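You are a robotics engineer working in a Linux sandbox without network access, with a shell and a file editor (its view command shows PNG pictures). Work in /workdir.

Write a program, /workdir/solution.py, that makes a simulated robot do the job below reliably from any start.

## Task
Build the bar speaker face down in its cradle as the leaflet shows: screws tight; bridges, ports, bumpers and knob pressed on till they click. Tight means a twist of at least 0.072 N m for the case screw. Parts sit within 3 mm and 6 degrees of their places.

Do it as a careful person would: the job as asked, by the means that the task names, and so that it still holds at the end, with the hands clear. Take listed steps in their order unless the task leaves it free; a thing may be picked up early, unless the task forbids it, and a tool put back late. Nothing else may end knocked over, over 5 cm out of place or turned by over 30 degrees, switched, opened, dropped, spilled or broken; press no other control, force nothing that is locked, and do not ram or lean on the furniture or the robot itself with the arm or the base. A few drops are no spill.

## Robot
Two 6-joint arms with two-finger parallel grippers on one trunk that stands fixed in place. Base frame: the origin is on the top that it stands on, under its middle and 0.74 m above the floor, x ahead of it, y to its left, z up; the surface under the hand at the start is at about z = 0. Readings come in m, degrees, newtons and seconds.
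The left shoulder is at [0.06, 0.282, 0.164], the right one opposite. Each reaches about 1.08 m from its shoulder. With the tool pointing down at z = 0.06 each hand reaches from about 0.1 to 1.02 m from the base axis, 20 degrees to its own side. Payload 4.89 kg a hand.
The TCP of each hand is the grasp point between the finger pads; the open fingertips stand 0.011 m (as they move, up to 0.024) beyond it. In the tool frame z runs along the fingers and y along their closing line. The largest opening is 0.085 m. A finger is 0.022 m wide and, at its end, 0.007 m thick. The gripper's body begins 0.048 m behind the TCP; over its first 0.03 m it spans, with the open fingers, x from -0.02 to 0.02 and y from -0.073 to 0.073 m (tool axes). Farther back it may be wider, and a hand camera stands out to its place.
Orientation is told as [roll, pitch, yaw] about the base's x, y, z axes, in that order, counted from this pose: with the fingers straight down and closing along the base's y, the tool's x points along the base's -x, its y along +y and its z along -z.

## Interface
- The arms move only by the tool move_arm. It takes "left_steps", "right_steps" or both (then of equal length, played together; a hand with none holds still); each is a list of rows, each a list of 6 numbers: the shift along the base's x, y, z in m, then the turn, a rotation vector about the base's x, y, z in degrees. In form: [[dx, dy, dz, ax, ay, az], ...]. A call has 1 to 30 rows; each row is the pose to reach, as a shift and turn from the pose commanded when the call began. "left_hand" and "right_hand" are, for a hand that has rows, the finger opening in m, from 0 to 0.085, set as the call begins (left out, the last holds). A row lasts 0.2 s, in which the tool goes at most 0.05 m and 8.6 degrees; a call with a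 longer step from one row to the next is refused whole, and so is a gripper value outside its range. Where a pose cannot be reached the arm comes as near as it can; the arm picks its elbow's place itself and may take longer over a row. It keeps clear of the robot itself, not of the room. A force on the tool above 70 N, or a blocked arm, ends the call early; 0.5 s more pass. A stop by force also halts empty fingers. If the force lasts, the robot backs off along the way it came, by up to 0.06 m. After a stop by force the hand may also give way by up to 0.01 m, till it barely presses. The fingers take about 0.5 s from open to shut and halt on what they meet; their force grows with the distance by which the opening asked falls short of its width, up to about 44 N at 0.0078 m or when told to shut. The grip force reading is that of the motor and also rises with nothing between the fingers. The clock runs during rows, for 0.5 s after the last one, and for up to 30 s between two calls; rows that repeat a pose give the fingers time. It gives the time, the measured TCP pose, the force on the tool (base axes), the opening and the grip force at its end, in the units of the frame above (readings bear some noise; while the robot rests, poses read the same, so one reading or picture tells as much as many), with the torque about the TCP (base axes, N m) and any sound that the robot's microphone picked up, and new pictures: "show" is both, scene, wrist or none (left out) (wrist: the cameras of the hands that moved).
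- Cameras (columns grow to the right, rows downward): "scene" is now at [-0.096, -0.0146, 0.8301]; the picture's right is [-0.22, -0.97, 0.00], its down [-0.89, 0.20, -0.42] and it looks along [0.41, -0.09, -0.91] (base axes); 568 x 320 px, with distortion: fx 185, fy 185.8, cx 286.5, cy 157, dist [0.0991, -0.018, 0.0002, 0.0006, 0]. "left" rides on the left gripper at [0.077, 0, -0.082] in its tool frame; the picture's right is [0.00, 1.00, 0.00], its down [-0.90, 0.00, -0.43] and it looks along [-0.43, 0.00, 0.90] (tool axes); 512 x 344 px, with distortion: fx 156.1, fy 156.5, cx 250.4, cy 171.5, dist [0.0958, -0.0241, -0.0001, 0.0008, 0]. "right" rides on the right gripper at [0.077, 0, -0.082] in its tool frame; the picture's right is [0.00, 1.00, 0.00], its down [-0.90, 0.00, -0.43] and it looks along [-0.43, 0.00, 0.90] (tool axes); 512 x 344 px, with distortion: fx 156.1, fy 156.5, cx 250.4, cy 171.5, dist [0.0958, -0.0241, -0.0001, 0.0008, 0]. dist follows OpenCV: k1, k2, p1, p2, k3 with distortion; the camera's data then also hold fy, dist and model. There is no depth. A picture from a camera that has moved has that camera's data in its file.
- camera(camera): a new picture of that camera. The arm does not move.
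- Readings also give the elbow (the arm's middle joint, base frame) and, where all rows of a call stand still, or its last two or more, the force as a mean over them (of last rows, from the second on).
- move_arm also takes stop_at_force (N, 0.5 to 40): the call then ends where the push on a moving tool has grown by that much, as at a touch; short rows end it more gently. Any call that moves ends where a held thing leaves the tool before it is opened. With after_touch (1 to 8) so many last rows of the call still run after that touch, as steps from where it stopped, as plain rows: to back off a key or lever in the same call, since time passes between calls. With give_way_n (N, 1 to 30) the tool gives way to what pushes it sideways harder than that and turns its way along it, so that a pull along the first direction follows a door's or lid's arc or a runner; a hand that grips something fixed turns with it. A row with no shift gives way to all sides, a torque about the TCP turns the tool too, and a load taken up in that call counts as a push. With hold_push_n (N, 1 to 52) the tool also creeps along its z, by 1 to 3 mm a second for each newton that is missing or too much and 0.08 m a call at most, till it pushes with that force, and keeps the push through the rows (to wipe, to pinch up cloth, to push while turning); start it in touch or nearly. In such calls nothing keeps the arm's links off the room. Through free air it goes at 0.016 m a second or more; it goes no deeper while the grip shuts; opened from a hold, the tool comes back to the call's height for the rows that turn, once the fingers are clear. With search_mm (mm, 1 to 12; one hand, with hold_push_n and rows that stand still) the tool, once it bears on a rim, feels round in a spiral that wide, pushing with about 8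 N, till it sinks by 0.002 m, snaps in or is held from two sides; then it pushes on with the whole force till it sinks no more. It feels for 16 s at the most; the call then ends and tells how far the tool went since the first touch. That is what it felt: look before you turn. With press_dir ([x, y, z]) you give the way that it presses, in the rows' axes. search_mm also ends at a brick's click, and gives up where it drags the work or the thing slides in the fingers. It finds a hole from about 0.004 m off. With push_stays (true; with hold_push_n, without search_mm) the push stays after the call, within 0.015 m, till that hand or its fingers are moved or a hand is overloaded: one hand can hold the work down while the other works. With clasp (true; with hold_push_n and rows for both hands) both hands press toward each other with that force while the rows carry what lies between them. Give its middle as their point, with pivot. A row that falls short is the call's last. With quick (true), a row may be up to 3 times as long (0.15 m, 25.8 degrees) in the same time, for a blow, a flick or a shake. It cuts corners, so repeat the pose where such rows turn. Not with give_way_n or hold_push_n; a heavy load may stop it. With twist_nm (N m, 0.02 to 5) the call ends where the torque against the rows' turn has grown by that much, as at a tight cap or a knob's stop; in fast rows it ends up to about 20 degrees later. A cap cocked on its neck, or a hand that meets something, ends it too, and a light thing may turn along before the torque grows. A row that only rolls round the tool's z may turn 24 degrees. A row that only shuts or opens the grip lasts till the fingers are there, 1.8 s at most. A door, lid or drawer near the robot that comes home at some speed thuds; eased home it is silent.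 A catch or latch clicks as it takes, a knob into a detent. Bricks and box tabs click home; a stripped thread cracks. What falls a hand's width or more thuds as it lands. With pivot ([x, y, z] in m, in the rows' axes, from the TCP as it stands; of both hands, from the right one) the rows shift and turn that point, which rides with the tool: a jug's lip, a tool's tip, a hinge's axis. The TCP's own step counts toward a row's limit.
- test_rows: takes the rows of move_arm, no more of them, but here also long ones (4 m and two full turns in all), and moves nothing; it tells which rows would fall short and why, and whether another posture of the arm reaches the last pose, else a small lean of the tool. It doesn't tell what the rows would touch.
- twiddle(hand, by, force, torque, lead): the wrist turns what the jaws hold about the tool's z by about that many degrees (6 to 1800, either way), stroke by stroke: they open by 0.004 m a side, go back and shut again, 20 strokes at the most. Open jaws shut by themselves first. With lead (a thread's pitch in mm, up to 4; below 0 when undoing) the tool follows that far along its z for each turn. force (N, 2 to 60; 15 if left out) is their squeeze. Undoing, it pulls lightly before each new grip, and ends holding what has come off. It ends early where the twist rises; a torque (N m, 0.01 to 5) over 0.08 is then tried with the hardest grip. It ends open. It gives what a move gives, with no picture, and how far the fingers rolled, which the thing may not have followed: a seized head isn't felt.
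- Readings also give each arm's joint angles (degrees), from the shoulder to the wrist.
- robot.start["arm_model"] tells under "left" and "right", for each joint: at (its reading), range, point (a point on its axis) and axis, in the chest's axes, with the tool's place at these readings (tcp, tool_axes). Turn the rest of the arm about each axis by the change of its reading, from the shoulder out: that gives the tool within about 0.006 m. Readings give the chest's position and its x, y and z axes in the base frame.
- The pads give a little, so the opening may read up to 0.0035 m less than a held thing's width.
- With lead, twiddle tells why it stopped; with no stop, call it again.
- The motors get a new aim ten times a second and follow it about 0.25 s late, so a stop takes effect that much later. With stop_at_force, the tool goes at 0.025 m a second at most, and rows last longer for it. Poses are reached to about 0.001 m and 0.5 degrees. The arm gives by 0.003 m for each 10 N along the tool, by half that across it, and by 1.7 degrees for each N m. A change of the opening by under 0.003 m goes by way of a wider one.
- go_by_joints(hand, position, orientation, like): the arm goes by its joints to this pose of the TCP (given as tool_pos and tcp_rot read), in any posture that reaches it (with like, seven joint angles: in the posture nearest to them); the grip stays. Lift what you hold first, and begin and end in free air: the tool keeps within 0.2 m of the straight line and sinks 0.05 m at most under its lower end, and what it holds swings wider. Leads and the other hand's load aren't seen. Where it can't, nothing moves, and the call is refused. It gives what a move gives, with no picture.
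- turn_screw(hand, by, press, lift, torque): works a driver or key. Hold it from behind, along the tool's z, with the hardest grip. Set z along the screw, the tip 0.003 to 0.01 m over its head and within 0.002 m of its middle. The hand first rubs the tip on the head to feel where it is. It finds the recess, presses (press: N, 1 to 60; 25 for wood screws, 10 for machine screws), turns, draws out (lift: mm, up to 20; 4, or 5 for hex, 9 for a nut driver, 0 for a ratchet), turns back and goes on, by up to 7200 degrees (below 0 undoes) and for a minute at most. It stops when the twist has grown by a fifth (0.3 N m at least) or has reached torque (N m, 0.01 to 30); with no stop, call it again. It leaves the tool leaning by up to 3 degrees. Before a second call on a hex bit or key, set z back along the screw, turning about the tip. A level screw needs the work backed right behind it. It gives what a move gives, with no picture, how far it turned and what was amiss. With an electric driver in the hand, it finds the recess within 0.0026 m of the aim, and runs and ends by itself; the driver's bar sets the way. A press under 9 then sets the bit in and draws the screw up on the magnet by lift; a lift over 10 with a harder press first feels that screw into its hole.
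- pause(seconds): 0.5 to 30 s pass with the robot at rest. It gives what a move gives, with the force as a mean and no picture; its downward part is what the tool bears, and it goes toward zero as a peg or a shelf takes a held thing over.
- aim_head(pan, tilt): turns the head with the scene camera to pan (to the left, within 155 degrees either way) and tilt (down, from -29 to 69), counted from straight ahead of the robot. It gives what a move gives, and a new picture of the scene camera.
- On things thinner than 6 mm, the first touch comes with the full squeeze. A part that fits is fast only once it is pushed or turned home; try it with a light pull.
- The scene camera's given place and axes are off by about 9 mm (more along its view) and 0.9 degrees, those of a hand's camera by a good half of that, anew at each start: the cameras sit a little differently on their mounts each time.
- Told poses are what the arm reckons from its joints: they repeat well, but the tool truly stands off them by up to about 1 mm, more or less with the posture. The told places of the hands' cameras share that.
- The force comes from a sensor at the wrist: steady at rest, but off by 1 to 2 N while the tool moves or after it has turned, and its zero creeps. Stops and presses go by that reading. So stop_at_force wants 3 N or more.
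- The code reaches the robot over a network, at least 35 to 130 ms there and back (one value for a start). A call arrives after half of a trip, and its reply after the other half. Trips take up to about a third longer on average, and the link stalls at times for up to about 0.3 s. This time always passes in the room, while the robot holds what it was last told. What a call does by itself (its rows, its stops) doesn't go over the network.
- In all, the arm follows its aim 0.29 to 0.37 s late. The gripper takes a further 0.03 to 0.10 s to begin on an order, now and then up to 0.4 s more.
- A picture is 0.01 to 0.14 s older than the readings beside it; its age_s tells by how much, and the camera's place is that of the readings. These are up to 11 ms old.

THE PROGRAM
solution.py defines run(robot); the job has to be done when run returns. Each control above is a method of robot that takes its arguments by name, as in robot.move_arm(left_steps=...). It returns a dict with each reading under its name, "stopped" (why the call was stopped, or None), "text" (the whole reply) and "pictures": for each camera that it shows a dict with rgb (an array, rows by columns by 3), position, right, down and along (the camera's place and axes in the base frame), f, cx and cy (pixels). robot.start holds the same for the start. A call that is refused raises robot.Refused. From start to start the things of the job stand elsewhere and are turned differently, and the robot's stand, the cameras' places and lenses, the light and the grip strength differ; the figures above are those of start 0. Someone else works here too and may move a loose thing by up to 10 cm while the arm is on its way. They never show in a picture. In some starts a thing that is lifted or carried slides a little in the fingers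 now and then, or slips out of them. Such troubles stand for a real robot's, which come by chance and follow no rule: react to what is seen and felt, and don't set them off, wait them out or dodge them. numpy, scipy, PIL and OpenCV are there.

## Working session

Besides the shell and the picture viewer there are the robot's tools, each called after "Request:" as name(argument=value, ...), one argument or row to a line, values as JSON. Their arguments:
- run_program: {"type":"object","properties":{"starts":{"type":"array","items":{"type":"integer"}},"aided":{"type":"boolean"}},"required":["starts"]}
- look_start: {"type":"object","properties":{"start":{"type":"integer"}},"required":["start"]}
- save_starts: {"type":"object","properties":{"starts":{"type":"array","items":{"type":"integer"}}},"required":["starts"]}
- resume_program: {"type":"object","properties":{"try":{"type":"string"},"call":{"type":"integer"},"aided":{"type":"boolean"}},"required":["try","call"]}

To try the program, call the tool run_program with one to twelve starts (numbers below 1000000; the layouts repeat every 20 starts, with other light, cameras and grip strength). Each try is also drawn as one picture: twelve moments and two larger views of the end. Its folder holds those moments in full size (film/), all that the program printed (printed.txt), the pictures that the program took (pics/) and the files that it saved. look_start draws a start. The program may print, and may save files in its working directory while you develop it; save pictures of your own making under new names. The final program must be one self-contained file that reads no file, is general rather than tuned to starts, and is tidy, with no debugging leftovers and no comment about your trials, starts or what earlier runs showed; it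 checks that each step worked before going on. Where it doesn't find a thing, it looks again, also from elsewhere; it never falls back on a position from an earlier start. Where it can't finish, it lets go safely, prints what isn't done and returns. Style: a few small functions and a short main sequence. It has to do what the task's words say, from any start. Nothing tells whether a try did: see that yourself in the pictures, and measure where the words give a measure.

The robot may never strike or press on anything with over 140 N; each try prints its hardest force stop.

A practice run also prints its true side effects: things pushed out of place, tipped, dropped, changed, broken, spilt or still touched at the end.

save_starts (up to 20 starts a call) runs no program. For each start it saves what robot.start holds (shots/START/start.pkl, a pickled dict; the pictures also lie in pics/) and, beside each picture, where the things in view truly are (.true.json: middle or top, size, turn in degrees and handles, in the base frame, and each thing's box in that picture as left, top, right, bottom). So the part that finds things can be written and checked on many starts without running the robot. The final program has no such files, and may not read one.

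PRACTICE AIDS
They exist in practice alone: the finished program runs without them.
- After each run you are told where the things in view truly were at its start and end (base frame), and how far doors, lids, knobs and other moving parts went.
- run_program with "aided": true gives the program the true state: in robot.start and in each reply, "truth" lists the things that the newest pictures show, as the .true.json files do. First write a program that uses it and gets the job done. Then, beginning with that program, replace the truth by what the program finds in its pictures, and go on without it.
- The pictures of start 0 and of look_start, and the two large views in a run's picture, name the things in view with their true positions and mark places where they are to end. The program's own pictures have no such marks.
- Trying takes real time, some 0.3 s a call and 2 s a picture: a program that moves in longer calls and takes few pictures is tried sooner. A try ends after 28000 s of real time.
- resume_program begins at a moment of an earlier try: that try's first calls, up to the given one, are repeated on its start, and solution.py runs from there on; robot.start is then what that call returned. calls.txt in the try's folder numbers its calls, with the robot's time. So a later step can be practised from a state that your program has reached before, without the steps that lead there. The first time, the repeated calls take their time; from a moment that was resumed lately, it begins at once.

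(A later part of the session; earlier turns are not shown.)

```bash
cd /workdir && cat src/80_build.py src/90_main.py; cat build.sh; cat dev/e33.py
```

```text
# ---------------------------------------------------------------- building

# Where a part sits on its host, the point of it that the fingertips press on, whether it clicks,
# and how far above its place it is let go because the fingers have no room to follow.
Seat = namedtuple("Seat", "kind host place z top clicks early", defaults=[False, 0])

STEPS = [
    Seat(HOUSING, CRADLE, (0, 0), 12, (-30, 0, 2.5)),
    *(Seat(MESH, HOUSING, place, 2.5, MESH_FLOOR, early=10) for place in DRIVER_PLACES),
    *(Seat(DRIVER, HOUSING, place, 8.5, (0, 0, 24)) for place in DRIVER_PLACES),
    *(Seat(BRIDGE, HOUSING, place, 33, (0, 0, 8), True) for place in DRIVER_PLACES),
    Seat(BOARD, HOUSING, (38, 0), 9, (-13, 6, 19.5)),
    Seat(CELL, HOUSING, (-30, 0), 2.5, (0, 0, 19)),
    Seat(SHELL, HOUSING, (0, 0), 23.4, (-5, 0, 38)),
    *(Seat(SCREW, SHELL, place, 11.5, (0, 0, 20), early=4) for place in SCREW_PLACES),
    *(Seat(BUMPER, SHELL, place, 22.3, (0, 0, 12), True) for place in BUMPER_PLACES),
    *(Seat(PORT, SHELL, place, 8.3, (0, 0, 22), True) for place in PORT_PLACES),
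    Seat(KNOB, SHELL, KNOB_PLACE, 24.3, (0, 0, 15), True),
]

REGRIPS = 6
SEATED = 2.0            # how far above its place a part may feel
HEAD_WIDTH, HEAD_HEIGHT = 9.0, 4.0
OFF_HEAD = 16.0         # the opening that clears a screw's head
TURNING_GRIP = 31.0     # N; with this the fingers slip on a tight screw before its thread suffers
BEARING_PUSH = 50.0     # N; and so they do with this push on its head
TIGHT, TOO_TIGHT = 0.072, 0.18      # N m
PECKS = [(0.6 * np.sqrt(k + 0.8), 137.5 * k) for k in range(1, 21)]     # where to try for a screw's hole


def bring(worker, seat, host):
    """Fetches a part and holds it over its seat; gives the pose that it is to have there."""
    step = 45 if seat.kind in (SCREW, BUMPER, PORT, KNOB) else seat.kind.period or 180
    targets = [host.pose @ frame(*seat.place, seat.z, yaw=yaw) for yaw in range(0, 360, step)]
    target = None
    for _ in range(REGRIPS):
        thing = worker.find(seat.kind)
        clear_around(worker, thing)
        if pick_up(worker, thing, targets):
            target = carry(worker, targets)
            break
        set_aside(worker)
    if target is None:
        raise Trouble(f"the {seat.kind.name} cannot be brought to its seat")
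    log("at seat", worker.arm.gap, angles(worker.arm.pose)[2].round())
    if host.kind is SHELL:
        view = worker.arm.look()
        others = [Thing(seat.kind, view.hand @ worker.load.pose)] + [t for t in worker.bench.built if t is not host]
        found = fit(SHELL, lambda v: host.pose @ frame(v[0], v[1], yaw=v[2]), [1.5, 1.5, 0.4], [view], (4, 2.5, 1.5), others)
        log("host", found.values, float(found.support))
        if found.support > 0.6:
            return found.pose @ inverse(host.pose) @ target
    return target


def lower(worker, seat, target):
    """Feels the load into its seat."""
    arm, clicks = worker.arm, worker.arm.clicks
    goal = raised(target @ inverse(worker.load.pose), seat.early)

    def is_in():
        return arm.clicks > clicks or arm.pose[2, 3] < goal[2, 3] + SEATED or not is_holding(arm, worker.load.width)

    arm.feel_down(raised(goal, 0 if seat.early else -5), *{HOUSING: [43], SHELL: [43], SCREW: [14, 1.0]}.get(seat.kind, [22]))
    log("touch", (arm.pose - goal)[:3, 3], arm.clicks - clicks)
    if seat.kind is SCREW:
        for radius, bearing in PECKS:       # dragged over the shell it would tip in the fingers
            if not is_in():
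                spot = frame(*apply(frame(yaw=bearing), (radius, 0, 0))) @ goal
                arm.follow([raised(arm.pose, 2.5), at_height(spot, arm.pose[2, 3] + 2.5)])
                arm.feel_down(spot, 20, 1.0)
                log("peck", radius, bearing, (arm.pose - goal)[:3, 3])
    else:
        for options in ({}, {"search_mm": 4}):
            if not is_in():
                arm.press(12, **options)
                log("press", options, (arm.pose - goal)[:3, 3], arm.clicks - clicks)
    if not is_in():
        raise Trouble(f"the {seat.kind.name} did not go in")


def press_home(arm, seat, target, clicks):
    """Presses on a part that was let go till it is down or has clicked; tells how far above its place it is."""
    height = arm.feel(apply(target, seat.top))
    level = arm.pose[2, 3] - height
    for force in (15, 30, 48):
        if height > -3 and (arm.clicks == clicks if seat.clicks else height > SEATED and force < 20):
            arm.press(force)
            height = arm.pose[2, 3] - level
            log("pressed", force, height)
    log("top", height, arm.clicks - clicks)
    arm.move(raised(arm.pose, 20))
    return height


def take_back(worker, arm, load, hand):
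    """Grips again a part that was let go at this pose of the hand."""
    worker.use(arm)
    if worker.travel(raised(hand, HOVER), load.width + RELEASE + 2):
        arm.feel_down(hand, 15)
        arm.grip(load.width - load.kind.squeeze)
        worker.load = load


def has_fallen_in(worker, seat, host):
    """Whether a part that has slipped lies well in a seat out of which the fingers could not take it."""
    target = host.pose @ frame(*seat.place, seat.z)
    for thing in worker.bench.loose:
        if seat.early and thing.kind is seat.kind and apart(thing.pose, target) < 3 and tilt(thing.pose) < 15:
            stand_over(worker, target)
            if abs(press_home(worker.arm, seat, target, worker.arm.clicks)) < SEATED:
                worker.bench.loose.remove(thing)
                worker.bench.built.append(Thing(seat.kind, target))
                return True
    return False


def install(worker, seat):
    host = next(t for t in worker.bench.built if t.kind is seat.host)
    if has_fallen_in(worker, seat, host):
        return
    target = bring(worker, seat, host)
    arm, load, clicks = worker.arm, worker.load, worker.arm.clicks
    lower(worker, seat, target)
    hand = arm.pose
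    let_go(worker)
    if seat.kind is SCREW:
        stand_over(worker, target)
    height = press_home(worker.arm, seat, target, clicks)
    if not -3 < height < SEATED + 0.5 or seat.clicks and arm.clicks == clicks:
        take_back(worker, arm, load, hand)
        raise Trouble(f"the {seat.kind.name} does not sit in its place")
    worker.bench.built.append(Thing(seat.kind, target))


def stand_over(worker, screw):
    """Brings an upright hand over a screw, wound back as far as there is room; gives the yaws of its stroke."""
    spot = frame(*screw[:3, 3] + (0, 0, 35))
    arms = sorted(worker.arms, key=lambda arm: arm is not worker.arm)
    for (first, last), arm in itertools.product([(152, -152), (152, -40), (40, -152), (96, -96), (60, -60)], arms):
        yaws = arm.heading(spot) + np.linspace(first, last, int((first - last) / 23.5) + 2)
        arc = [turned(spot, yaw) for yaw in yaws]
        if all(worker.room_over(arm, pose) > ROOM for pose in arc):
            worker.use(arm)
            if worker.travel(raised(arc[0], 30), then=arc):
                return yaws
    raise Trouble("there is no room to turn the screw")


def stroke(arm, arc, gap, **options):
    """Grips a screw's head, turns it along the arc, lets go and goes back; tells whether its twist ended the turn."""
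    stopped = arm.play(arc[:1] * 3 + arc, gap, **options)["stopped"]
    arm.grip(OFF_HEAD)
    reached = np.argmin([abs(arm.twist(pose) - arm.twist(arm.pose)) for pose in arc])
    arm.follow(arm.way(arm.pose, arc[reached]) + arc[:reached][::-1])
    return bool(stopped) and "torque" in stopped


def run_down(arm, arc):
    """Turns a screw with the fingertips until its head meets the shell."""
    arm.move(arc[0], 0, rest=5)
    gap = HEAD_WIDTH * max(0, 1 - TURNING_GRIP / max(1, arm.read("grasp_force")))
    log("run down", arm.side, len(arc), float(arm.read("grasp_force")))
    for turns in np.arange(0, 8.5, (arm.twist(arc[0]) - arm.twist(arc[-1])) / 360):
        stroke(arm, arc, gap)
        if turns > 4.5:
            arm.grip(0)
            if stroke(arm, [turned(arc[0], -1.5 * k) for k in range(9)], 0, twist_nm=0.6 * TIGHT):
                log("down after", turns)
                return


def bear_and_turn(arm, head):
    """Pushes on a screw's head with the shut fingers and turns till they slip; tells the twist that is left."""
    arm.move(raised(head, 1))
    arm.press(BEARING_PUSH)
    arc = [turned(arm.pose, -6 * k) for k in range(20)]
    stopped = arm.play(arc, hold_push_n=BEARING_PUSH, press_dir=DOWN, twist_nm=TOO_TIGHT)["stopped"]
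    twist = arm.read("moment")[2]
    arm.move(raised(arm.pose, 25))
    log("bear", twist, arm.read("moment")[2], stopped and stopped[:60])
    return TOO_TIGHT if stopped and "torque" in stopped else twist - arm.read("moment")[2]


def tighten(worker, seat):
    """Tightens the screw that was set in last."""
    screw = worker.bench.built[-1].pose
    yaws = stand_over(worker, screw)
    arm = worker.arm
    arm.grip(OFF_HEAD)
    arm.feel_down(raised(arm.pose, -34), 12, 1.2)
    hole = np.r_[screw[:2, 3], arm.pose[2, 3] - fingertip(OFF_HEAD)]
    run_down(arm, [frame(*hole + (0, 0, fingertip(HEAD_WIDTH) + 0.4), yaw=yaw) for yaw in yaws])
    height = arm.feel(hole + (0, 0, HEAD_HEIGHT))
    log("head", height)
    if abs(height) < 1.5:
        head, twists = arm.pose, []
        for _ in range(8):
            twists.append(bear_and_turn(arm, head))
            if len(twists) > 1 and min(twists[-2:]) > TIGHT:
                log("twist", np.round(twists, 2))
                print(f"A screw is down and withstands {twists[-1]:.2f} N m.")
                return
    raise Trouble(f"the {seat.kind.name} is not tight")


# ---------------------------------------------------------------- the job

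def insist(worker, step, seat, attempts=7):
    """Does a step, starting it afresh after each trouble."""
    for left in reversed(range(attempts)):
        try:
            log("=====", step.__name__, seat.kind.name)
            if left < attempts - 1:
                recover(worker)
            return step(worker, seat)
        except Trouble as trouble:
            log("TROUBLE", trouble)
            if not left or worker.arm.knocks > 1:
                raise


def withdraw(worker):
    """Sets down what the hand still holds and parks the arm."""
    try:
        if worker.arm:
            recover(worker)
        worker.use(None)
    except Trouble as trouble:
        print(f"The hand is not clear: {trouble}")


def run(robot):
    worker, steps = Worker(robot), list(STEPS)
    try:
        worker.get_ready()
        while steps:
            insist(worker, install, steps[0])
            if steps[0].kind is SCREW:
                insist(worker, tighten, steps[0], 2)
            steps.pop(0)
        print("The speaker is built.")
    except (Trouble, robot.Refused) as trouble:
        print(f"Stopped because {trouble}. Not done: {', '.join(seat.kind.name for seat in steps)}.")
    withdraw(worker)
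#!/bin/bash
# build.sh dev/eX.py : development build;  build.sh : final build
cd /workdir
if [ -n "$1" ]; then cat src/[1-9]*.py dev/hook.py $1 > solution.py; else cat src/[1-9]*.py | grep -v '^ *log(' > solution.py; fi
python -c "import solution"; wc -l solution.py

import os
_follow = Arm.follow
_find = Worker.find
class GiveUp(Exception): pass
def find(worker, kind):
    try: return _find(worker, kind)
    except Trouble as t:
        if 'was found' in str(t): raise GiveUp(t)
        raise
Worker.find = find
def run(robot):
    worker = Worker(Spy(robot)); rng = np.random.default_rng(int(os.getcwd().split('start')[-1])); n = [0]
    def follow(arm, poses, gap=None, rest=0):
        load = worker.load
        if load and len(poses) > 4 and sys._getframe(1).f_code.co_name == 'travel' and n[0] < 1 and rng.random() < (0.3 if load.kind in (SCREW, BUMPER) else 0.9 if load.kind in (BOARD, CELL, KNOB, HOUSING, SHELL) else 0.5):
            n[0] += 1; k = int(rng.integers(2, min(len(poses) - 1, 16)))
            _follow(arm, poses[:k]); arm.play(poses[k:k + 2], load.width + 5); arm.grip(load.width - load.kind.squeeze)
            raise Trouble('INJECTED')
        _follow(arm, poses, gap, rest)
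    Arm.follow = follow
    def truth(kind): return [(*(np.array(t['centre']) * 1000).round().astype(int).tolist(), t['tilt']) for t in _T['truth'] if t['name'].split()[-1] == kind.name.split()[-1] and 'centre' in t]
    try:
        worker.get_ready()
        for seat in STEPS:
            n[0] = 0
            try: insist(worker, install, seat, 4)
            except (Trouble, GiveUp) as t:
                log('NOTE GAVE UP', t, truth(seat.kind)); print('GAVE UP', t)
                if seat.kind in HALVES or worker.arm.knocks > 1: break
                worker.bench.loose = worker.bench.loose[1:] + worker.bench.loose[:1]
                try: recover(worker)
                except Trouble as t: log('NOTE STUCK', t); break
        withdraw(worker)
    except Exception: log('CRASH', traceback.format_exc()); print('CRASH')
```

```bash
cd /workdir && cat src/10_geometry.py src/20_kinds.py src/40_arm.py src/50_bench.py
```

```text
"""Builds the bar speaker in its cradle, in the order of the leaflet.

Lengths are in mm, angles in degrees, and poses are 4 x 4 matrices in the base frame.
"""
import itertools
import re
from collections import namedtuple
from dataclasses import dataclass, replace
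from functools import cache, cached_property

import cv2
import numpy as np
from numpy.lib.stride_tricks import sliding_window_view
from scipy.ndimage import binary_opening, gaussian_filter1d
from scipy.spatial import cKDTree
from scipy.spatial.distance import cdist
from scipy.spatial.transform import Rotation

cv2.setNumThreads(1)


class Trouble(Exception):
    """A step did not work out."""


# ---------------------------------------------------------------- geometry

def frame(x=0.0, y=0.0, z=0.0, roll=0.0, pitch=0.0, yaw=0.0):
    pose = np.eye(4)
    pose[:3, :3] = Rotation.from_euler("xyz", [roll, pitch, yaw], degrees=True).as_matrix()
    pose[:3, 3] = x, y, z
    return pose


def angles(pose):
    """Roll, pitch and yaw."""
    return np.degrees([np.arctan2(pose[2, 1], pose[2, 2]), -np.arcsin(np.clip(pose[2, 0], -1, 1)),
                       np.arctan2(pose[1, 0], pose[0, 0])])


def tilt(pose):
    return np.degrees(np.arccos(np.clip(pose[2, 2], -1, 1)))


def is_toppled(pose):
    return tilt(pose) > 55


def wrap(angle, period=360):
    return (angle + period / 2) % period - period / 2


def raised(pose, height):
    return frame(z=height) @ pose


def at_height(pose, z):
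    return raised(pose, z - pose[2, 3])


def turned(pose, yaw):
    """Turned about the upright through its origin."""
    return frame(*pose[:3, 3], yaw=yaw) @ frame(*-pose[:3, 3]) @ pose


def apply(pose, points):
    return np.asarray(points, float) @ pose[:3, :3].T + pose[:3, 3]


def apart(a, b):
    """Level distance between two poses."""
    return np.linalg.norm(a[:2, 3] - b[:2, 3])


def unit(vectors):
    return vectors / (np.linalg.norm(vectors, axis=-1, keepdims=True) + 1e-12)


inverse = np.linalg.inv

# An upright box, or a cylinder of diameter `length` where there is no width.
Solid = namedtuple("Solid", "x y bottom top length width", defaults=[None])


def grown(s, by):
    return Solid(s.x, s.y, s.bottom - by, s.top + by, s.length + 2 * by, s.width and s.width + 2 * by)


def distance(solids, points):
    """Roughly how far the points are from the nearest solid; below zero inside it."""
    nearest = np.full(points.shape[:-1], np.inf)
    for s in solids:
        x, y, z = points[..., 0] - s.x, points[..., 1] - s.y, points[..., 2]
        if s.width is None:
            side = np.hypot(x, y) - s.length / 2
        else:
            side = np.maximum(abs(x) - s.length / 2, abs(y) - s.width / 2)
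        nearest = np.minimum(nearest, np.maximum(side, np.maximum(s.bottom - z, z - s.top)))
    return nearest


def balls(points, radius=0.0):
    """Balls are rows of x, y, z and radius."""
    return np.c_[points, np.full(len(points), radius)]


def gap_between(a, b):
    """The least gap between two sets of balls."""
    return np.min(cdist(a[:, :3], b[:, :3]) - a[:, 3:] - b[:, 3])


def pierced(solids, points, eye, behind=False):
    """Whether a solid lies on the way from each point to the eye, or also behind the point."""
    rays = eye - points + 1e-9
    hit = np.zeros(len(points), bool)
    for s in solids:
        origins = points - (s.x, s.y, (s.bottom + s.top) / 2)
        half = np.array([s.length, s.width or s.length, s.top - s.bottom]) / 2
        low, high = (-half - origins) / rays, (half - origins) / rays
        enter, leave = np.minimum(low, high).max(1), np.maximum(low, high).min(1)
        if s.width is None:
            square = np.sum(rays[:, :2] ** 2, 1)
            middle = -np.sum(origins[:, :2] * rays[:, :2], 1) / square
            chord = np.sqrt(np.maximum(middle ** 2 - (np.sum(origins[:, :2] ** 2, 1) - half[0] ** 2) / square, 0))
            enter, leave = np.maximum(enter, middle - chord), np.minimum(leave, middle + chord)
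        hit |= (leave > enter) & (enter < 1) & (behind | (leave > 0))
    return hit


# Edges are rows of a point and its tangent.

def line(a, b):
    a, b = np.array(a, float), np.array(b, float)
    count = int(2 * np.sqrt(np.linalg.norm(b - a))) + 1
    return np.c_[a + (np.arange(count)[:, None] + 0.5) / count * (b - a), np.tile(unit(b - a), (count, 1))]


def ring(x, y, z, diameter):
    a = np.linspace(0, 2 * np.pi, int(np.clip(diameter, 10, 24)) * 2, endpoint=False)
    return np.c_[x + diameter / 2 * np.cos(a), y + diameter / 2 * np.sin(a), z + 0 * a, -np.sin(a), np.cos(a), 0 * a]


def corners(x, y, length, width):
    return [(x + i * length / 2, y + j * width / 2) for i, j in ((-1, -1), (1, -1), (1, 1), (-1, 1))]


def rectangle(x, y, z, length, width):
    points = [(*corner, z) for corner in corners(x, y, length, width)]
    return [line(points[i - 1], points[i]) for i in range(4)]


def edges_of(s, eye):
    """The edges of a solid, for a cylinder with the two sides that bound it as the eye sees it."""
    if s.width is None:
        centre = np.array([s.x, s.y])
        toward = eye[:2] - centre
        spread = np.arccos(min(1, s.length / 2 / (np.linalg.norm(toward) + 1e-9)))
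        feet = [centre + s.length / 2 * np.array([np.cos(a), np.sin(a)])
                for a in np.arctan2(toward[1], toward[0]) + np.array([-spread, spread])]
        level = [ring(s.x, s.y, z, s.length) for z in (s.bottom, s.top)]
    else:
        feet = corners(s.x, s.y, s.length, s.width)
        level = rectangle(s.x, s.y, s.bottom, s.length, s.width) + rectangle(s.x, s.y, s.top, s.length, s.width)
    return level + [line((*foot, s.bottom), (*foot, s.top)) for foot in feet]


def wireframe(solids):
    return np.vstack([edge for s in solids for edge in edges_of(s, np.array([1e4, 0, 0]))])


def skeleton(solids):
    """Points along the edges of the solids."""
    return wireframe(solids)[:, :3]


def tippings(step, steepest):
    """Turns that tip the z axis all ways, about a step apart."""
    return [frame(pitch=tipped, yaw=yaw) for tipped in range(0, min(steepest, 180) + 1, step)
            for yaw in np.linspace(0, 360, int(360 / step * np.sin(np.radians(tipped))) + 1, endpoint=False)]


def normals(edges, eye):
    """Across the edges and across the line of sight."""
    return unit(np.cross(edges[:, 3:], eye - edges[:, :3]))


def silhouette(solids, eye):
    """Points on the outline that the eye sees, and their outward normals."""
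    edges = np.vstack([edge for s in solids for edge in edges_of(s, eye)])
    edges = edges[abs(np.sum(edges[:, 3:] * unit(eye - edges[:, :3]), 1)) < 0.95]
    points, across = edges[:, :3], normals(edges, eye)
    inner, outer = (pierced(solids, points + side * 0.1 * across, eye, behind=True) for side in (-1, 1))
    return points[inner != outer], (across * np.where(inner, 1, -1)[:, None])[inner != outer]


# ---------------------------------------------------------------- the things
# Each has its origin under its middle and stands as it is built in.

MAT, GREEN, ORANGE, BLUE, WOOD, DARK, GREY, HIDDEN = range(8)

# Where the fingertips go, the hand's yaw, the width between the pads, how poor a grip it is,
# and whether the part can be built in from it.
Grip = namedtuple("Grip", "x y tip yaw width cost final", defaults=[0, True])

# How a part lies: spun about its own axis, then tipped over.
Lie = namedtuple("Lie", "tilt spin", defaults=[90])
UPRIGHT, ON_SIDE, UPSIDE_DOWN = Lie(0), Lie(90), Lie(180)


@dataclass(eq=False)
class Kind:
    name: str
    body: list
    outline: list = ()      # solids whose silhouette shows well
    marks: list = ()        # other edges that show well
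    vague: list = ()        # solids around whatever spoils those edges
    spots: tuple = ()       # points that differ in colour from a second set; on a green thing they are greener
    faint: float = 0.08     # a contrast of those spots that tells nothing
    colours: tuple = (GREY,)
    proof: float = 0.95     # the score that a stray one needs, so that nothing else of its colour is taken for it
    shade: float = 0.3      # how much brightness counts against hue at its edges
    period: int = 0         # the turn after which it looks the same; 0 if it is round
    grips: list = ()
    leans: tuple = (0, 20, 32, 45, 60, -18)     # of a hand that grips it
    spare: float = 14.0     # how much wider than it the fingers come
    squeeze: float = 7.0    # and how much narrower they are told to shut
    toppled: tuple = ()     # how else it may come to lie
    roll: float = 81.0      # by how much a hand can right it in one go

    @cached_property
    def points(self):
        return skeleton(self.body)

    @cached_property
    def size(self):
        return max(s.length for s in self.body)

    @cached_property
    def waist(self):
        """The middle of its widest part."""
        return next(np.array([0, 0, (s.bottom + s.top) / 2]) for s in self.body if s.length == self.size)

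    def resting(self, place, yaw, lie):
        """Its pose with the waist over this place of what it rests on, and the top tipped toward the yaw."""
        pose = frame(pitch=lie.tilt, yaw=yaw) @ frame(*-self.waist, yaw=lie.spin)
        return frame(*place) @ raised(pose, -apply(pose, self.points)[:, 2].min())


@dataclass(eq=False)
class Thing:
    kind: Kind
    pose: np.ndarray
    sure: bool = True       # not so a part that was only seen from afar, and dimly or at a new place

    @property
    def middle(self):
        return apply(self.pose, self.kind.waist)


def gap_to(things, points):
    """How far each of the points is from the nearest of the things."""
    gaps = [distance(t.kind.body, apply(inverse(t.pose), points)) for t in things]
    return np.min(gaps, 0) if gaps else np.full(np.shape(points)[:-1], np.inf)


def rings(places, z, diameter):
    return [ring(x, y, z, diameter) for x, y in places]


def dots(edges):
    return np.vstack(edges)[:, :3]


def cell_ribs(*rows):
    return dots([line((a, side * y, 6.5), (b, side * y, 6.5))
                 for a, b in ((-51, -47), (-13, -6)) for y in rows for side in (-1, 1)])


DRIVER_PLACES = [(-112, 0), (112, 0)]
SCREW_PLACES = corners(0, 0, 320.8, 70.4)
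PORT_PLACES = [(-78, 25), (78, 25)]
BUMPER_PLACES = [(-122.4, 0), (122.4, 0)]
KNOB_PLACE = (48, -12)

CRADLE_PLATE = Solid(0, 0, 0, 11.3, 379, 124)
CRADLE_STOPS = [Solid(x, y, 11, 35, 44, 15) for x, y in corners(0, 0, 240, 106)] + [Solid(x, 0, 11, 35, 15, 44) for x in (-178, 178)]
CRADLE_TABS = [s for side in (-1, 1) for s in (Solid(202 * side, 0, 0, 4, 26, 28), Solid(204 * side, 0, 4, 9, 11))]
CRADLE = Kind("cradle", [CRADLE_PLATE] + CRADLE_STOPS + CRADLE_TABS, [CRADLE_PLATE], vague=CRADLE_STOPS + CRADLE_TABS, period=180)

LEAFLET = Kind("leaflet", [Solid(0, 0.15 * z, z - 11, z + 11, 420, 193 - 0.72 * z) for z in range(0, 265, 22)],
               marks=[line((-210, -96.5, 1), (210, -96.5, 1))] + [line((x, -96, 0), (x, 39, 265)) for x in (-210, 210)],
               period=360)

POSTS = [Solid(x, y, 0, 43, 11) for x, y in SCREW_PLACES] + [Solid(x, 0, 0, 39, 8) for x in (-152, -72, 72, 152)]
WALLS = [s for side in (-1, 1) for s in (Solid(0, 43.7 * side, 0, 23.4, 340, 2.6), Solid(168.7 * side, 0, 0, 23.4, 2.6, 90))]
HOUSING = Kind("front housing", [Solid(0, 0, 0, 1.2, 340, 90)] + WALLS + POSTS,
               [Solid(0, 0, 0.4, 23.4, 339.7, 90)], rings(DRIVER_PLACES, 1, 47.1),
               vague=[grown(s, 1) for s in POSTS], spots=(cell_ribs(20.4), cell_ribs(12, 28)), colours=(DARK, GREY), period=360,
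               grips=[grip for yaw in (0, 180) for grip in (Grip(-5, 0, 3.3, yaw, 43), Grip(0, -43.7, 8, yaw, 2.7, 25),
                                                           Grip(0, 43.7, 8, yaw, 2.7, 25))],
               leans=(0,), spare=7, squeeze=9, toppled=(ON_SIDE, Lie(-90)))

SHELL_BOX, HUMP = Solid(0, 0, 0.4, 22.3, 339.8, 89.7), Solid(-16, 0, 22, 38, 57, 40)
SHELL_FITTINGS = [Solid(x, y, 21, top, size) for places, top, size in (
    (PORT_PLACES, 22, 19), (SCREW_PLACES, 27, 9), (BUMPER_PLACES, 27, 5), ([KNOB_PLACE], 22, 10)) for x, y in places]
SHELL = Kind("rear shell", [SHELL_BOX, HUMP], [SHELL_BOX],
             rings(PORT_PLACES, 22.1, 18.8) + rings([KNOB_PLACE], 22.1, 10.2) + rings(SCREW_PLACES, 22.1, 5.1),
             vague=[HUMP], spots=(dots(rings(PORT_PLACES, 22, 10)), dots(rings(PORT_PLACES, 22, 30))), period=360,
             grips=[Grip(-5, 0, 24.5, yaw, 40) for yaw in (0, 180)], leans=(0,), squeeze=9, toppled=(ON_SIDE, Lie(-90)))

MESH_FLOOR = (0, 0, 1.7)
MESH = Kind("mesh disc", [Solid(0, 0, 0, 6, 55)], marks=[ring(0, 0, 6, 55.4)],
            grips=[Grip(0, 0, 1, 0, 55)], leans=(0, 20, 32, 45, -18), squeeze=5.5, toppled=(UPSIDE_DOWN,), roll=100)

DRIVER = Kind("driver", [Solid(0, 0, 0, 6, 55), Solid(0, 0, 6, 22, 36), Solid(0, 0, 22, 24, 33.9)],
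              marks=[ring(0, 0, 24, 33.9), ring(0, 0, 6, 55)],
              spots=(dots([ring(0, 0, 18.5, 36.5)]), dots([ring(0, 0, 24, 20)])), grips=[Grip(0, 0, 14, 0, 36)],
              toppled=(Lie(120), UPSIDE_DOWN), roll=126)

BRIDGE = Kind("bridge", [Solid(0, 0, 0, 8, 94, 16)], marks=rectangle(0, 0, 8, 94, 16.1) + rings([(-40, 0), (40, 0)], 8, 5),
              period=180, grips=[Grip(x, 0, 1.2, 0, 16, x / 4, x == 0) for x in (0, 26, 38)], toppled=(ON_SIDE,))

BOARD_FITTINGS = [Solid(-11, 6, 1, 19.5, 18, 20), Solid(10, -12, 1, 14, 14, 14), Solid(10, -12, 14, 48, 6)]
BOARD = Kind("sound board", [Solid(0, 0, 0, 1.6, 48, 58)] + BOARD_FITTINGS,
             marks=rectangle(0, 0, 1.6, 48, 58) + [ring(10, -12, 48, 6)], vague=[grown(s, 1.5) for s in BOARD_FITTINGS[:2]],
             spots=(dots([ring(10, -12, 14, 11)]), dots([ring(-11, 6, 19.5, 10)])), colours=(GREEN,), proof=0.45, period=360,
             grips=[Grip(-13, 6, 6, yaw, 20) for yaw in (0, 180)] + [Grip(10, -12, 24, yaw, 6, 0, False) for yaw in range(0, 360, 20)],
             toppled=tuple(Lie(110, spin) for spin in range(0, 360, 90)))

CELL = Kind("cell pack", [Solid(0, 0, 0, 19, 65, 37)], [Solid(0, 0, 4, 15, 63.4, 36), Solid(0, 0, 0.5, 18.5, 57, 29)],
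            vague=[Solid(x, y, 0, 19, 8) for x, y in corners(0, 0, 63, 36)], colours=(BLUE,), proof=0.6, faint=0.15, period=180,
            spots=(dots([line((-12, y, 19), (12, y, 19)) for y in (-8, -5, 5, 8)]), dots([line((x, -9, 19), (x, 9, 19)) for x in (-21, 21)])),
            grips=[Grip(0, 0, 5, 0, 37), Grip(12, 0, 3, 0, 37, 6, False), Grip(0, 0, 3, 90, 65, 6, False)],
            toppled=(ON_SIDE, UPSIDE_DOWN))

SCREW = Kind("screw", [Solid(0, 0, 0, 16, 4), Solid(0, 0, 16, 20, 8.6)], marks=[ring(0, 0, 19.8, 8.2)], shade=0.1, proof=0.55,
             grips=[Grip(x, 0, 9, 0, 9, abs(x)) for x in (0, 6, -6)] + [Grip(4, 0, 2, 0, 9, 10, False)], toppled=(Lie(81), UPSIDE_DOWN))

BORE = dots([ring(0, 0, 0, 2.5)]), dots([ring(0, 0, 0, 10)])

BUMPER_BODY = [Solid(0, 0, 0, 6, 18.4), Solid(0, 0, 6, 11, 19.2), Solid(0, 0, 11, 12, 17)]
BUMPER = Kind("bumper", BUMPER_BODY, BUMPER_BODY, spots=BORE, faint=0.3, colours=(ORANGE,), proof=0.8,
              grips=[Grip(0, 0, 2, 0, 20)], toppled=(ON_SIDE, UPSIDE_DOWN))

PORT_BODY = [Solid(0, 0, 0, 14, 17), Solid(0, 0, 14, 22, 26.3)]
PORT = Kind("port", PORT_BODY, PORT_BODY, [ring(0, 0, 22, 13.8)], colours=(DARK, GREY),
            spots=(dots([ring(0, 0, 22, 9)]), dots([ring(0, 0, 22, 20)])),
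            grips=[Grip(0, 0, 15.5, 0, 27), Grip(2, 0, 3, 0, 27, 10, False)], toppled=(Lie(73), UPSIDE_DOWN))

KNOB = Kind("knob", [Solid(0, 0, 0, 14, 26), Solid(0, 0, 14, 15, 24.2)], marks=[ring(0, 0, 14.8, 24.2)],
            spots=BORE, faint=0.3, grips=[Grip(0, 0, 1.5, 0, 26)], toppled=(ON_SIDE, UPSIDE_DOWN))

LEDGE = Solid(-20, 0, 85, 105, 190, 58)                         # on the mast
COLLARS = [Solid(60, y, 36, 75, 204) for y in (-420, 420)]      # around the arms' feet
STAND = [Solid(-3, 0, 0, 85, 96), LEDGE, Solid(-30, 0, 100, 800, 100, 60)] + [Solid(60, y, 0, 100, 152) for y in (-420, 420)]

HALVES = [HOUSING, SHELL]
SMALL_PARTS = [MESH, DRIVER, BRIDGE, BOARD, CELL, BUMPER, PORT, KNOB]


# ---------------------------------------------------------------- arms
# The hand's frame has its origin at the TCP, z up the fingers, y along their closing line and the camera at -x.

TRAVEL = 125.0          # height of the TCP at which hand and load clear all but the leaflet
HIGH = 330.0            # at which they clear that too
LOW = 100.0             # and down to which an empty hand may go
CAMERA = frame(-77, 0, 82, 154.5, 0, 90)
WRIST = np.array([0.0, 0.0, 242.0])
SHOULDER_OFFSET = 134.0
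NEAREST, FARTHEST = 258.0, 880.0    # of the wrist from the arm's own axis
TWIST_LIMIT = 165.0
DOWN = [0, 0, -1]


def hand_solids(gap):
    return gripper_solids(gap) + [Solid(-65, 0, 66, 115, 70, 46), Solid(0, 0, 78, 140, 106), Solid(0, 0, 140, 200, 106)]


@cache
def hand_points(gap):
    points = skeleton(hand_solids(gap))
    return np.vstack([points[points[:, 2] < 20], points[points[:, 2] > 20][::3]])


def reaches_under(hand):
    """Whether the hand leans in under a collar or the ledge of the robot's stand."""
    return tilt(hand) > 40 and distance(COLLARS + [LEDGE._replace(bottom=0)], hand[:3, 3]) < 45


def above(hand, height):
    """Straight up from a pose of the hand, or from under something back along the fingers."""
    return hand @ frame(z=1.5 * height) if reaches_under(hand) else raised(hand, height)


class Arm:
    """One arm with its gripper and camera; both arms share one dict of the newest readings."""

    def __init__(self, robot, side, readings):
        self.robot, self.side, self.readings = robot, side, readings
        self.sign = 1 if side == "left" else -1
        self.axis = np.array([60.0, self.sign * 420.0])
        self.hub, self.parked = frame(*self.around(350, 0), 200), frame(*self.around(450, 100), 300, yaw=self.sign * 100)
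        self.parked_limbs = self.limbs(self.parked)[:5]
        self.mount, self.offset = CAMERA, np.zeros(3)
        self.clicks = self.knocks = 0

    def read(self, name):
        return np.array(self.readings[f"{self.side}_{name}"], float)

    @property
    def pose(self):
        return frame(*self.read("tool_pos") * 1000 + self.offset, *self.read("tcp_rot"))

    @property
    def gap(self):
        return float(self.read("finger_gap")) * 1000

    def around(self, radius, bearing):
        """A place seen from the arm's own axis; the bearing counts from straight ahead outward."""
        return self.axis + radius * np.array([np.cos(np.radians(bearing)), self.sign * np.sin(np.radians(bearing))])

    def span(self, pose):
        return apply(pose, WRIST)[:2] - self.axis

    def heading(self, pose):
        x, y = self.span(pose)
        return np.degrees(np.arctan2(y, x) + self.sign * np.arcsin(min(1, SHOULDER_OFFSET / np.hypot(x, y))))

    def twist(self, pose):
        """About how far the last joint is turned at this pose."""
        return wrap(angles(pose)[2] - self.heading(pose))

    def in_range(self, pose):
        return NEAREST <= np.linalg.norm(self.span(pose)) <= FARTHEST and abs(self.twist(pose)) < TWIST_LIMIT - 10

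    def limbs(self, pose):
        """Balls (x, y, z, radius) along each link of the arm, from its foot to its wrist."""
        foot = frame(*self.axis, yaw=self.heading(pose)) @ np.diag([1, -self.sign, 1, 1])
        hand = inverse(foot) @ pose
        wrist = apply(hand, WRIST)
        x, _, z = wrist - 100 * unit(np.cross((0, 1, 0), hand[:3, 2]))
        reach = np.hypot(x, z - 164)
        rise = np.arctan2(z - 164, x) + np.arccos(min(1, (425 ** 2 + reach ** 2 - 392 ** 2) / (2 * 425 * reach)))
        elbow = [(425 * np.cos(rise), y, 164 + 425 * np.sin(rise)) for y in (138, 7)]
        joints = apply(foot, [(0, 0, 0), (0, 0, 164), (0, 155, 164), *elbow, (x, 0, z), (x, SHOULDER_OFFSET, z), wrist])
        joints = np.c_[joints, (76, 86, 76, 55, 50, 48, 45, 45)]
        return np.linspace(joints[:-1], joints[1:], 9, axis=1)

    def rows(self, poses):
        now = self.pose
        turns = Rotation.from_matrix([p[:3, :3] @ now[:3, :3].T for p in poses]).as_rotvec(degrees=True)
        for before, turn in zip(turns, turns[1:]):
            if np.linalg.norm(turn - before) > 180:
                turn -= 360 * unit(turn)
        return np.c_[[(p[:3, 3] - now[:3, 3]) / 1000 for p in poses], turns].tolist()

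    def play(self, poses, gap=None, **options):
        """One call of move_arm through these poses."""
        if gap is not None:
            options[f"{self.side}_hand"] = float(np.clip(gap, 0, 85)) / 1000
        try:
            reply = self.robot.move_arm(**{f"{self.side}_steps": self.rows(poses)}, **options)
        except self.robot.Refused as refusal:
            raise Trouble(f"a move was refused: {refusal}") from refusal
        self.readings.update(reply)
        self.clicks += len(re.findall("snap|click", "".join(re.findall("heard:.*", reply["text"]))))
        return reply

    def way(self, start, end, step=44.0):
        """Poses from start to end that keep off the arm's own axis and within the last joint's range."""
        a, b = (np.r_[p[:3, 3], angles(p)[:2], self.heading(p) + self.twist(p)] for p in (start, end))
        nearest = min(NEAREST + 15, *(np.linalg.norm(self.span(p)) for p in (start, end)))
        turn = np.hypot(np.linalg.norm(b[3:5] - a[3:5]), abs(b[5] - a[5]) + abs(b[3] - a[3]))
        count = int(max(np.linalg.norm(b[:3] - a[:3]) / step, turn / 8.0)) + 1
        while True:
            poses = [frame(*values) for values in np.linspace(a, b, count + 1)]
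            for pose in poses:
                span = self.span(pose)
                pose[:2, 3] += unit(span) * max(0, nearest - np.linalg.norm(span))
            if np.linalg.norm(np.diff([p[:3, 3] for p in poses], axis=0), axis=1).max() < 48:
                return poses[1:]
            count += 1

    def can_follow(self, route, then):
        route = [pose for pose in route[:-1] if apart(pose, self.pose) > 1] + route[-1:]
        stride = len(route) // (30 - len(then)) + 1
        tests = (self.rows(route[-1 - first::-stride][::-1] + list(then)) for first in range(stride))
        return all("fall short" not in self.robot.test_rows(**{f"{self.side}_steps": rows})["text"] for rows in tests)

    def follow(self, poses, gap=None, rest=0):
        poses = poses + poses[-1:] * rest
        for first in range(0, len(poses), 29):
            reply = self.play(poses[max(0, first - 1):first + 29], gap)
            self.knocks += bool(reply["stopped"]) and "left the tool" not in reply["stopped"]
            if reply["stopped"] or "out of reach" in reply["text"]:
                raise Trouble(f"the {self.side} arm stopped: {reply['stopped'] or 'out of reach'}")

    def move(self, pose, gap=None, step=44.0, rest=0):
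        self.follow(self.way(self.pose, pose, step), gap, rest)

    def feel_down(self, pose, slowly, step=2.0):
        """Goes down to the pose or until it meets something, the last stretch slowly; tells how far above it ended."""
        for goal, length, force in ((above(pose, slowly), 4.5, 6), (pose, step, 4)):
            if goal is pose or self.pose[2, 3] > goal[2, 3] + 2:
                self.play(self.way(self.pose, goal, length)[:30], stop_at_force=force)
        return self.pose[2, 3] - pose[2, 3]

    def feel(self, point):
        """Shuts the fingers and feels for the top of something at this point; tells how much higher it is."""
        pose = frame(*point, yaw=angles(self.pose)[2]) @ frame(z=fingertip(0))
        self.move(at_height(pose, max(self.pose[2, 3], pose[2, 3] + 15)))
        self.grip(0)
        return self.feel_down(raised(pose, -4), 10) - 4

    def grip(self, gap):
        self.play([self.pose] * 2, gap)

    def press(self, force, **options):
        """Pushes down where the hand stands."""
        self.play([self.pose] * 4, hold_push_n=force, press_dir=DOWN, **options)

    def look(self):
        picture = self.robot.camera(camera=self.side)["pictures"][self.side]
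        return View(picture, self.mount, self.pose, self.gap)


def camera_at(x, y, z, yaw, pitch=0.0):
    """The hand's pose that puts its camera at this place."""
    return frame(x, y, z, 0, pitch, yaw) @ frame(*-CAMERA[:3, 3])


# ---------------------------------------------------------------- the bench

class Bench:
    """What is known of the bench and of the things on it."""

    def __init__(self):
        self.built, self.loose, self.tall = [], [], []
        self.homes = {}         # where the front housing and the rear shell first lay
        self.wall = np.inf
        self.on_mat = None
        self.bare = np.zeros(BENCH.shape[:2], bool)

    def find_bounds(self, views):
        """The mat, the wall behind it and the leaflet on it."""
        bare, seen = chart(views, [MAT])
        mat = BENCH[cv2.morphologyEx(np.uint8(2 * bare > seen), cv2.MORPH_OPEN, np.ones((7, 7))) > 0]
        on_mat = np.all((BENCH >= mat.min(0)) & (BENCH <= mat.max(0)), -1)
        leaflet = find_leaflet(views, on_mat)
        if not leaflet:
            raise Trouble("the leaflet was not found")
        self.tall, self.wall = [leaflet], mat[:, 0].max()
        self.on_mat = on_mat & (gap_to(self.tall, BENCH + (0, 0, 1)) > 0) & (distance(STAND, BENCH + (0, 0, 1)) > 10)

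    @property
    def known(self):
        return self.tall + self.built + [t for t in self.loose if t.sure]

    def take_in(self, views, sure=False):
        """Notes the loose parts that the views show."""
        self.bare |= chart(views, [MAT])[0] > 0
        wanted = [kind for kind in HALVES if all(t.kind is not kind for t in self.built + self.loose)]
        free = self.on_mat & (gap_to([t for t in self.loose if t.kind is SHELL], BENCH + (0, 0, 1)) > 10)
        for half in find_halves(views, wanted, free):
            self.loose.append(half)
            self.homes.setdefault(half.kind, half.pose)
        large = self.tall + self.built + [t for t in self.loose if t.kind in HALVES]
        self.note(find_small_parts(views, large), sure)
        self.note(find_screws(views, large + [t for t in self.loose if t.kind in SMALL_PARTS]), sure)

    def note(self, found, sure):
        for new in found:
            old = [t for t in self.loose if apart(t.pose, new.pose) < 16]
            if self.on_mat[cell_of(new.pose)] and not any(t.sure and (t.kind is new.kind or tilt(t.pose) > 1) for t in old):
                self.loose = [t for t in self.loose if t not in old] + [Thing(new.kind, new.pose, sure and new.sure)]

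    def leads(self, kind, views, centre, radius):
        """Places in this circle where a part of this kind may have got to."""
        glimpsed = [t.middle for t in self.loose if t.kind is kind and not t.sure and np.linalg.norm(t.middle - centre) < radius]
        cells = self.on_mat & (self.bare | (gap_to(self.built + self.loose, BENCH + (0, 0, 1)) < 16))
        odd = odd_places(kind, views, self.known, cells & (np.linalg.norm(BENCH - centre, axis=-1) < radius), 5)
        places = glimpsed + [place for place in odd if all(np.linalg.norm(place - other) > 20 for other in glimpsed)]
        return sorted(places, key=lambda place: np.linalg.norm(place - centre))

    def identify(self, kind, place, views):
        """Notes how a new part lies, if close views of the place show one; tells whether it is of this kind."""
        cells, known = np.linalg.norm((BENCH - place)[..., :2], axis=-1) < kind.size / 2 + 20, self.known
        kinds = {kind, *(t.kind for t in self.loose if not t.sure and t.kind is not SCREW and gap_to([t], place) < 8)}
        self.loose = [t for t in self.loose if t.sure or t.kind is not kind or np.linalg.norm(t.middle - place) > 1]
        if not views:
            return False
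        spots = [place, *odd_places(kind, views, known, cells, 1)]
        best = max((s for spot, guess in itertools.product(spots, kinds) for s in sightings_at(spot, guess, views, known)),
                   key=lambda s: s.score)
        thing = Thing(best.kind, best.pose)
        log("identify", kind.name, "" if best.kind is kind else "AS " + best.kind.name, place.round(), len(views), "score %.2f" % best.score, thing.middle.round(1), "tilt %.0f" % tilt(best.pose))
        if best.score < 0 or gap_to(known, thing.middle) < 0:
            return False
        self.loose = [thing] + [t for t in self.loose if t.sure or gap_to([thing], t.middle) > 14]
        return best.kind is kind

    def obstacles(self, pose):
        """Points on all that stands near this place, known or not."""
        things = self.built + self.loose
        unknown = BENCH[self.on_mat & ~self.bare & (np.linalg.norm(BENCH - pose[:3, 3], axis=-1) < 140)]
        unknown = unknown[gap_to(things, unknown + (0, 0, 1)) > 16]
        points = np.vstack([apply(t.pose, t.kind.points) for t in things] + [unknown + (0, 0, z) for z in (10, 30)])
        return points[np.linalg.norm(points - pose[:3, 3], axis=1) < 200]

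    def room(self, points):
        """How far each of the points is from the wall and the leaflet."""
        return np.minimum(self.wall - points[:, 0], gap_to(self.tall, points))

    def free_places(self, near):
        """Places with bare mat all around, the roomy and near ones first."""
        free = self.on_mat & self.bare & (gap_to(self.loose + self.built[:1], BENCH + (0, 0, 1)) > 0)
        room = cv2.distanceTransform(np.uint8(free), cv2.DIST_L2, 5)[::6, ::6] * CELL_SIZE
        places, room = BENCH[::6, ::6][room > 40], room[room > 40]
        return places[np.argsort(np.linalg.norm(places - near, axis=1) - 8 * np.minimum(room, 65))]
```

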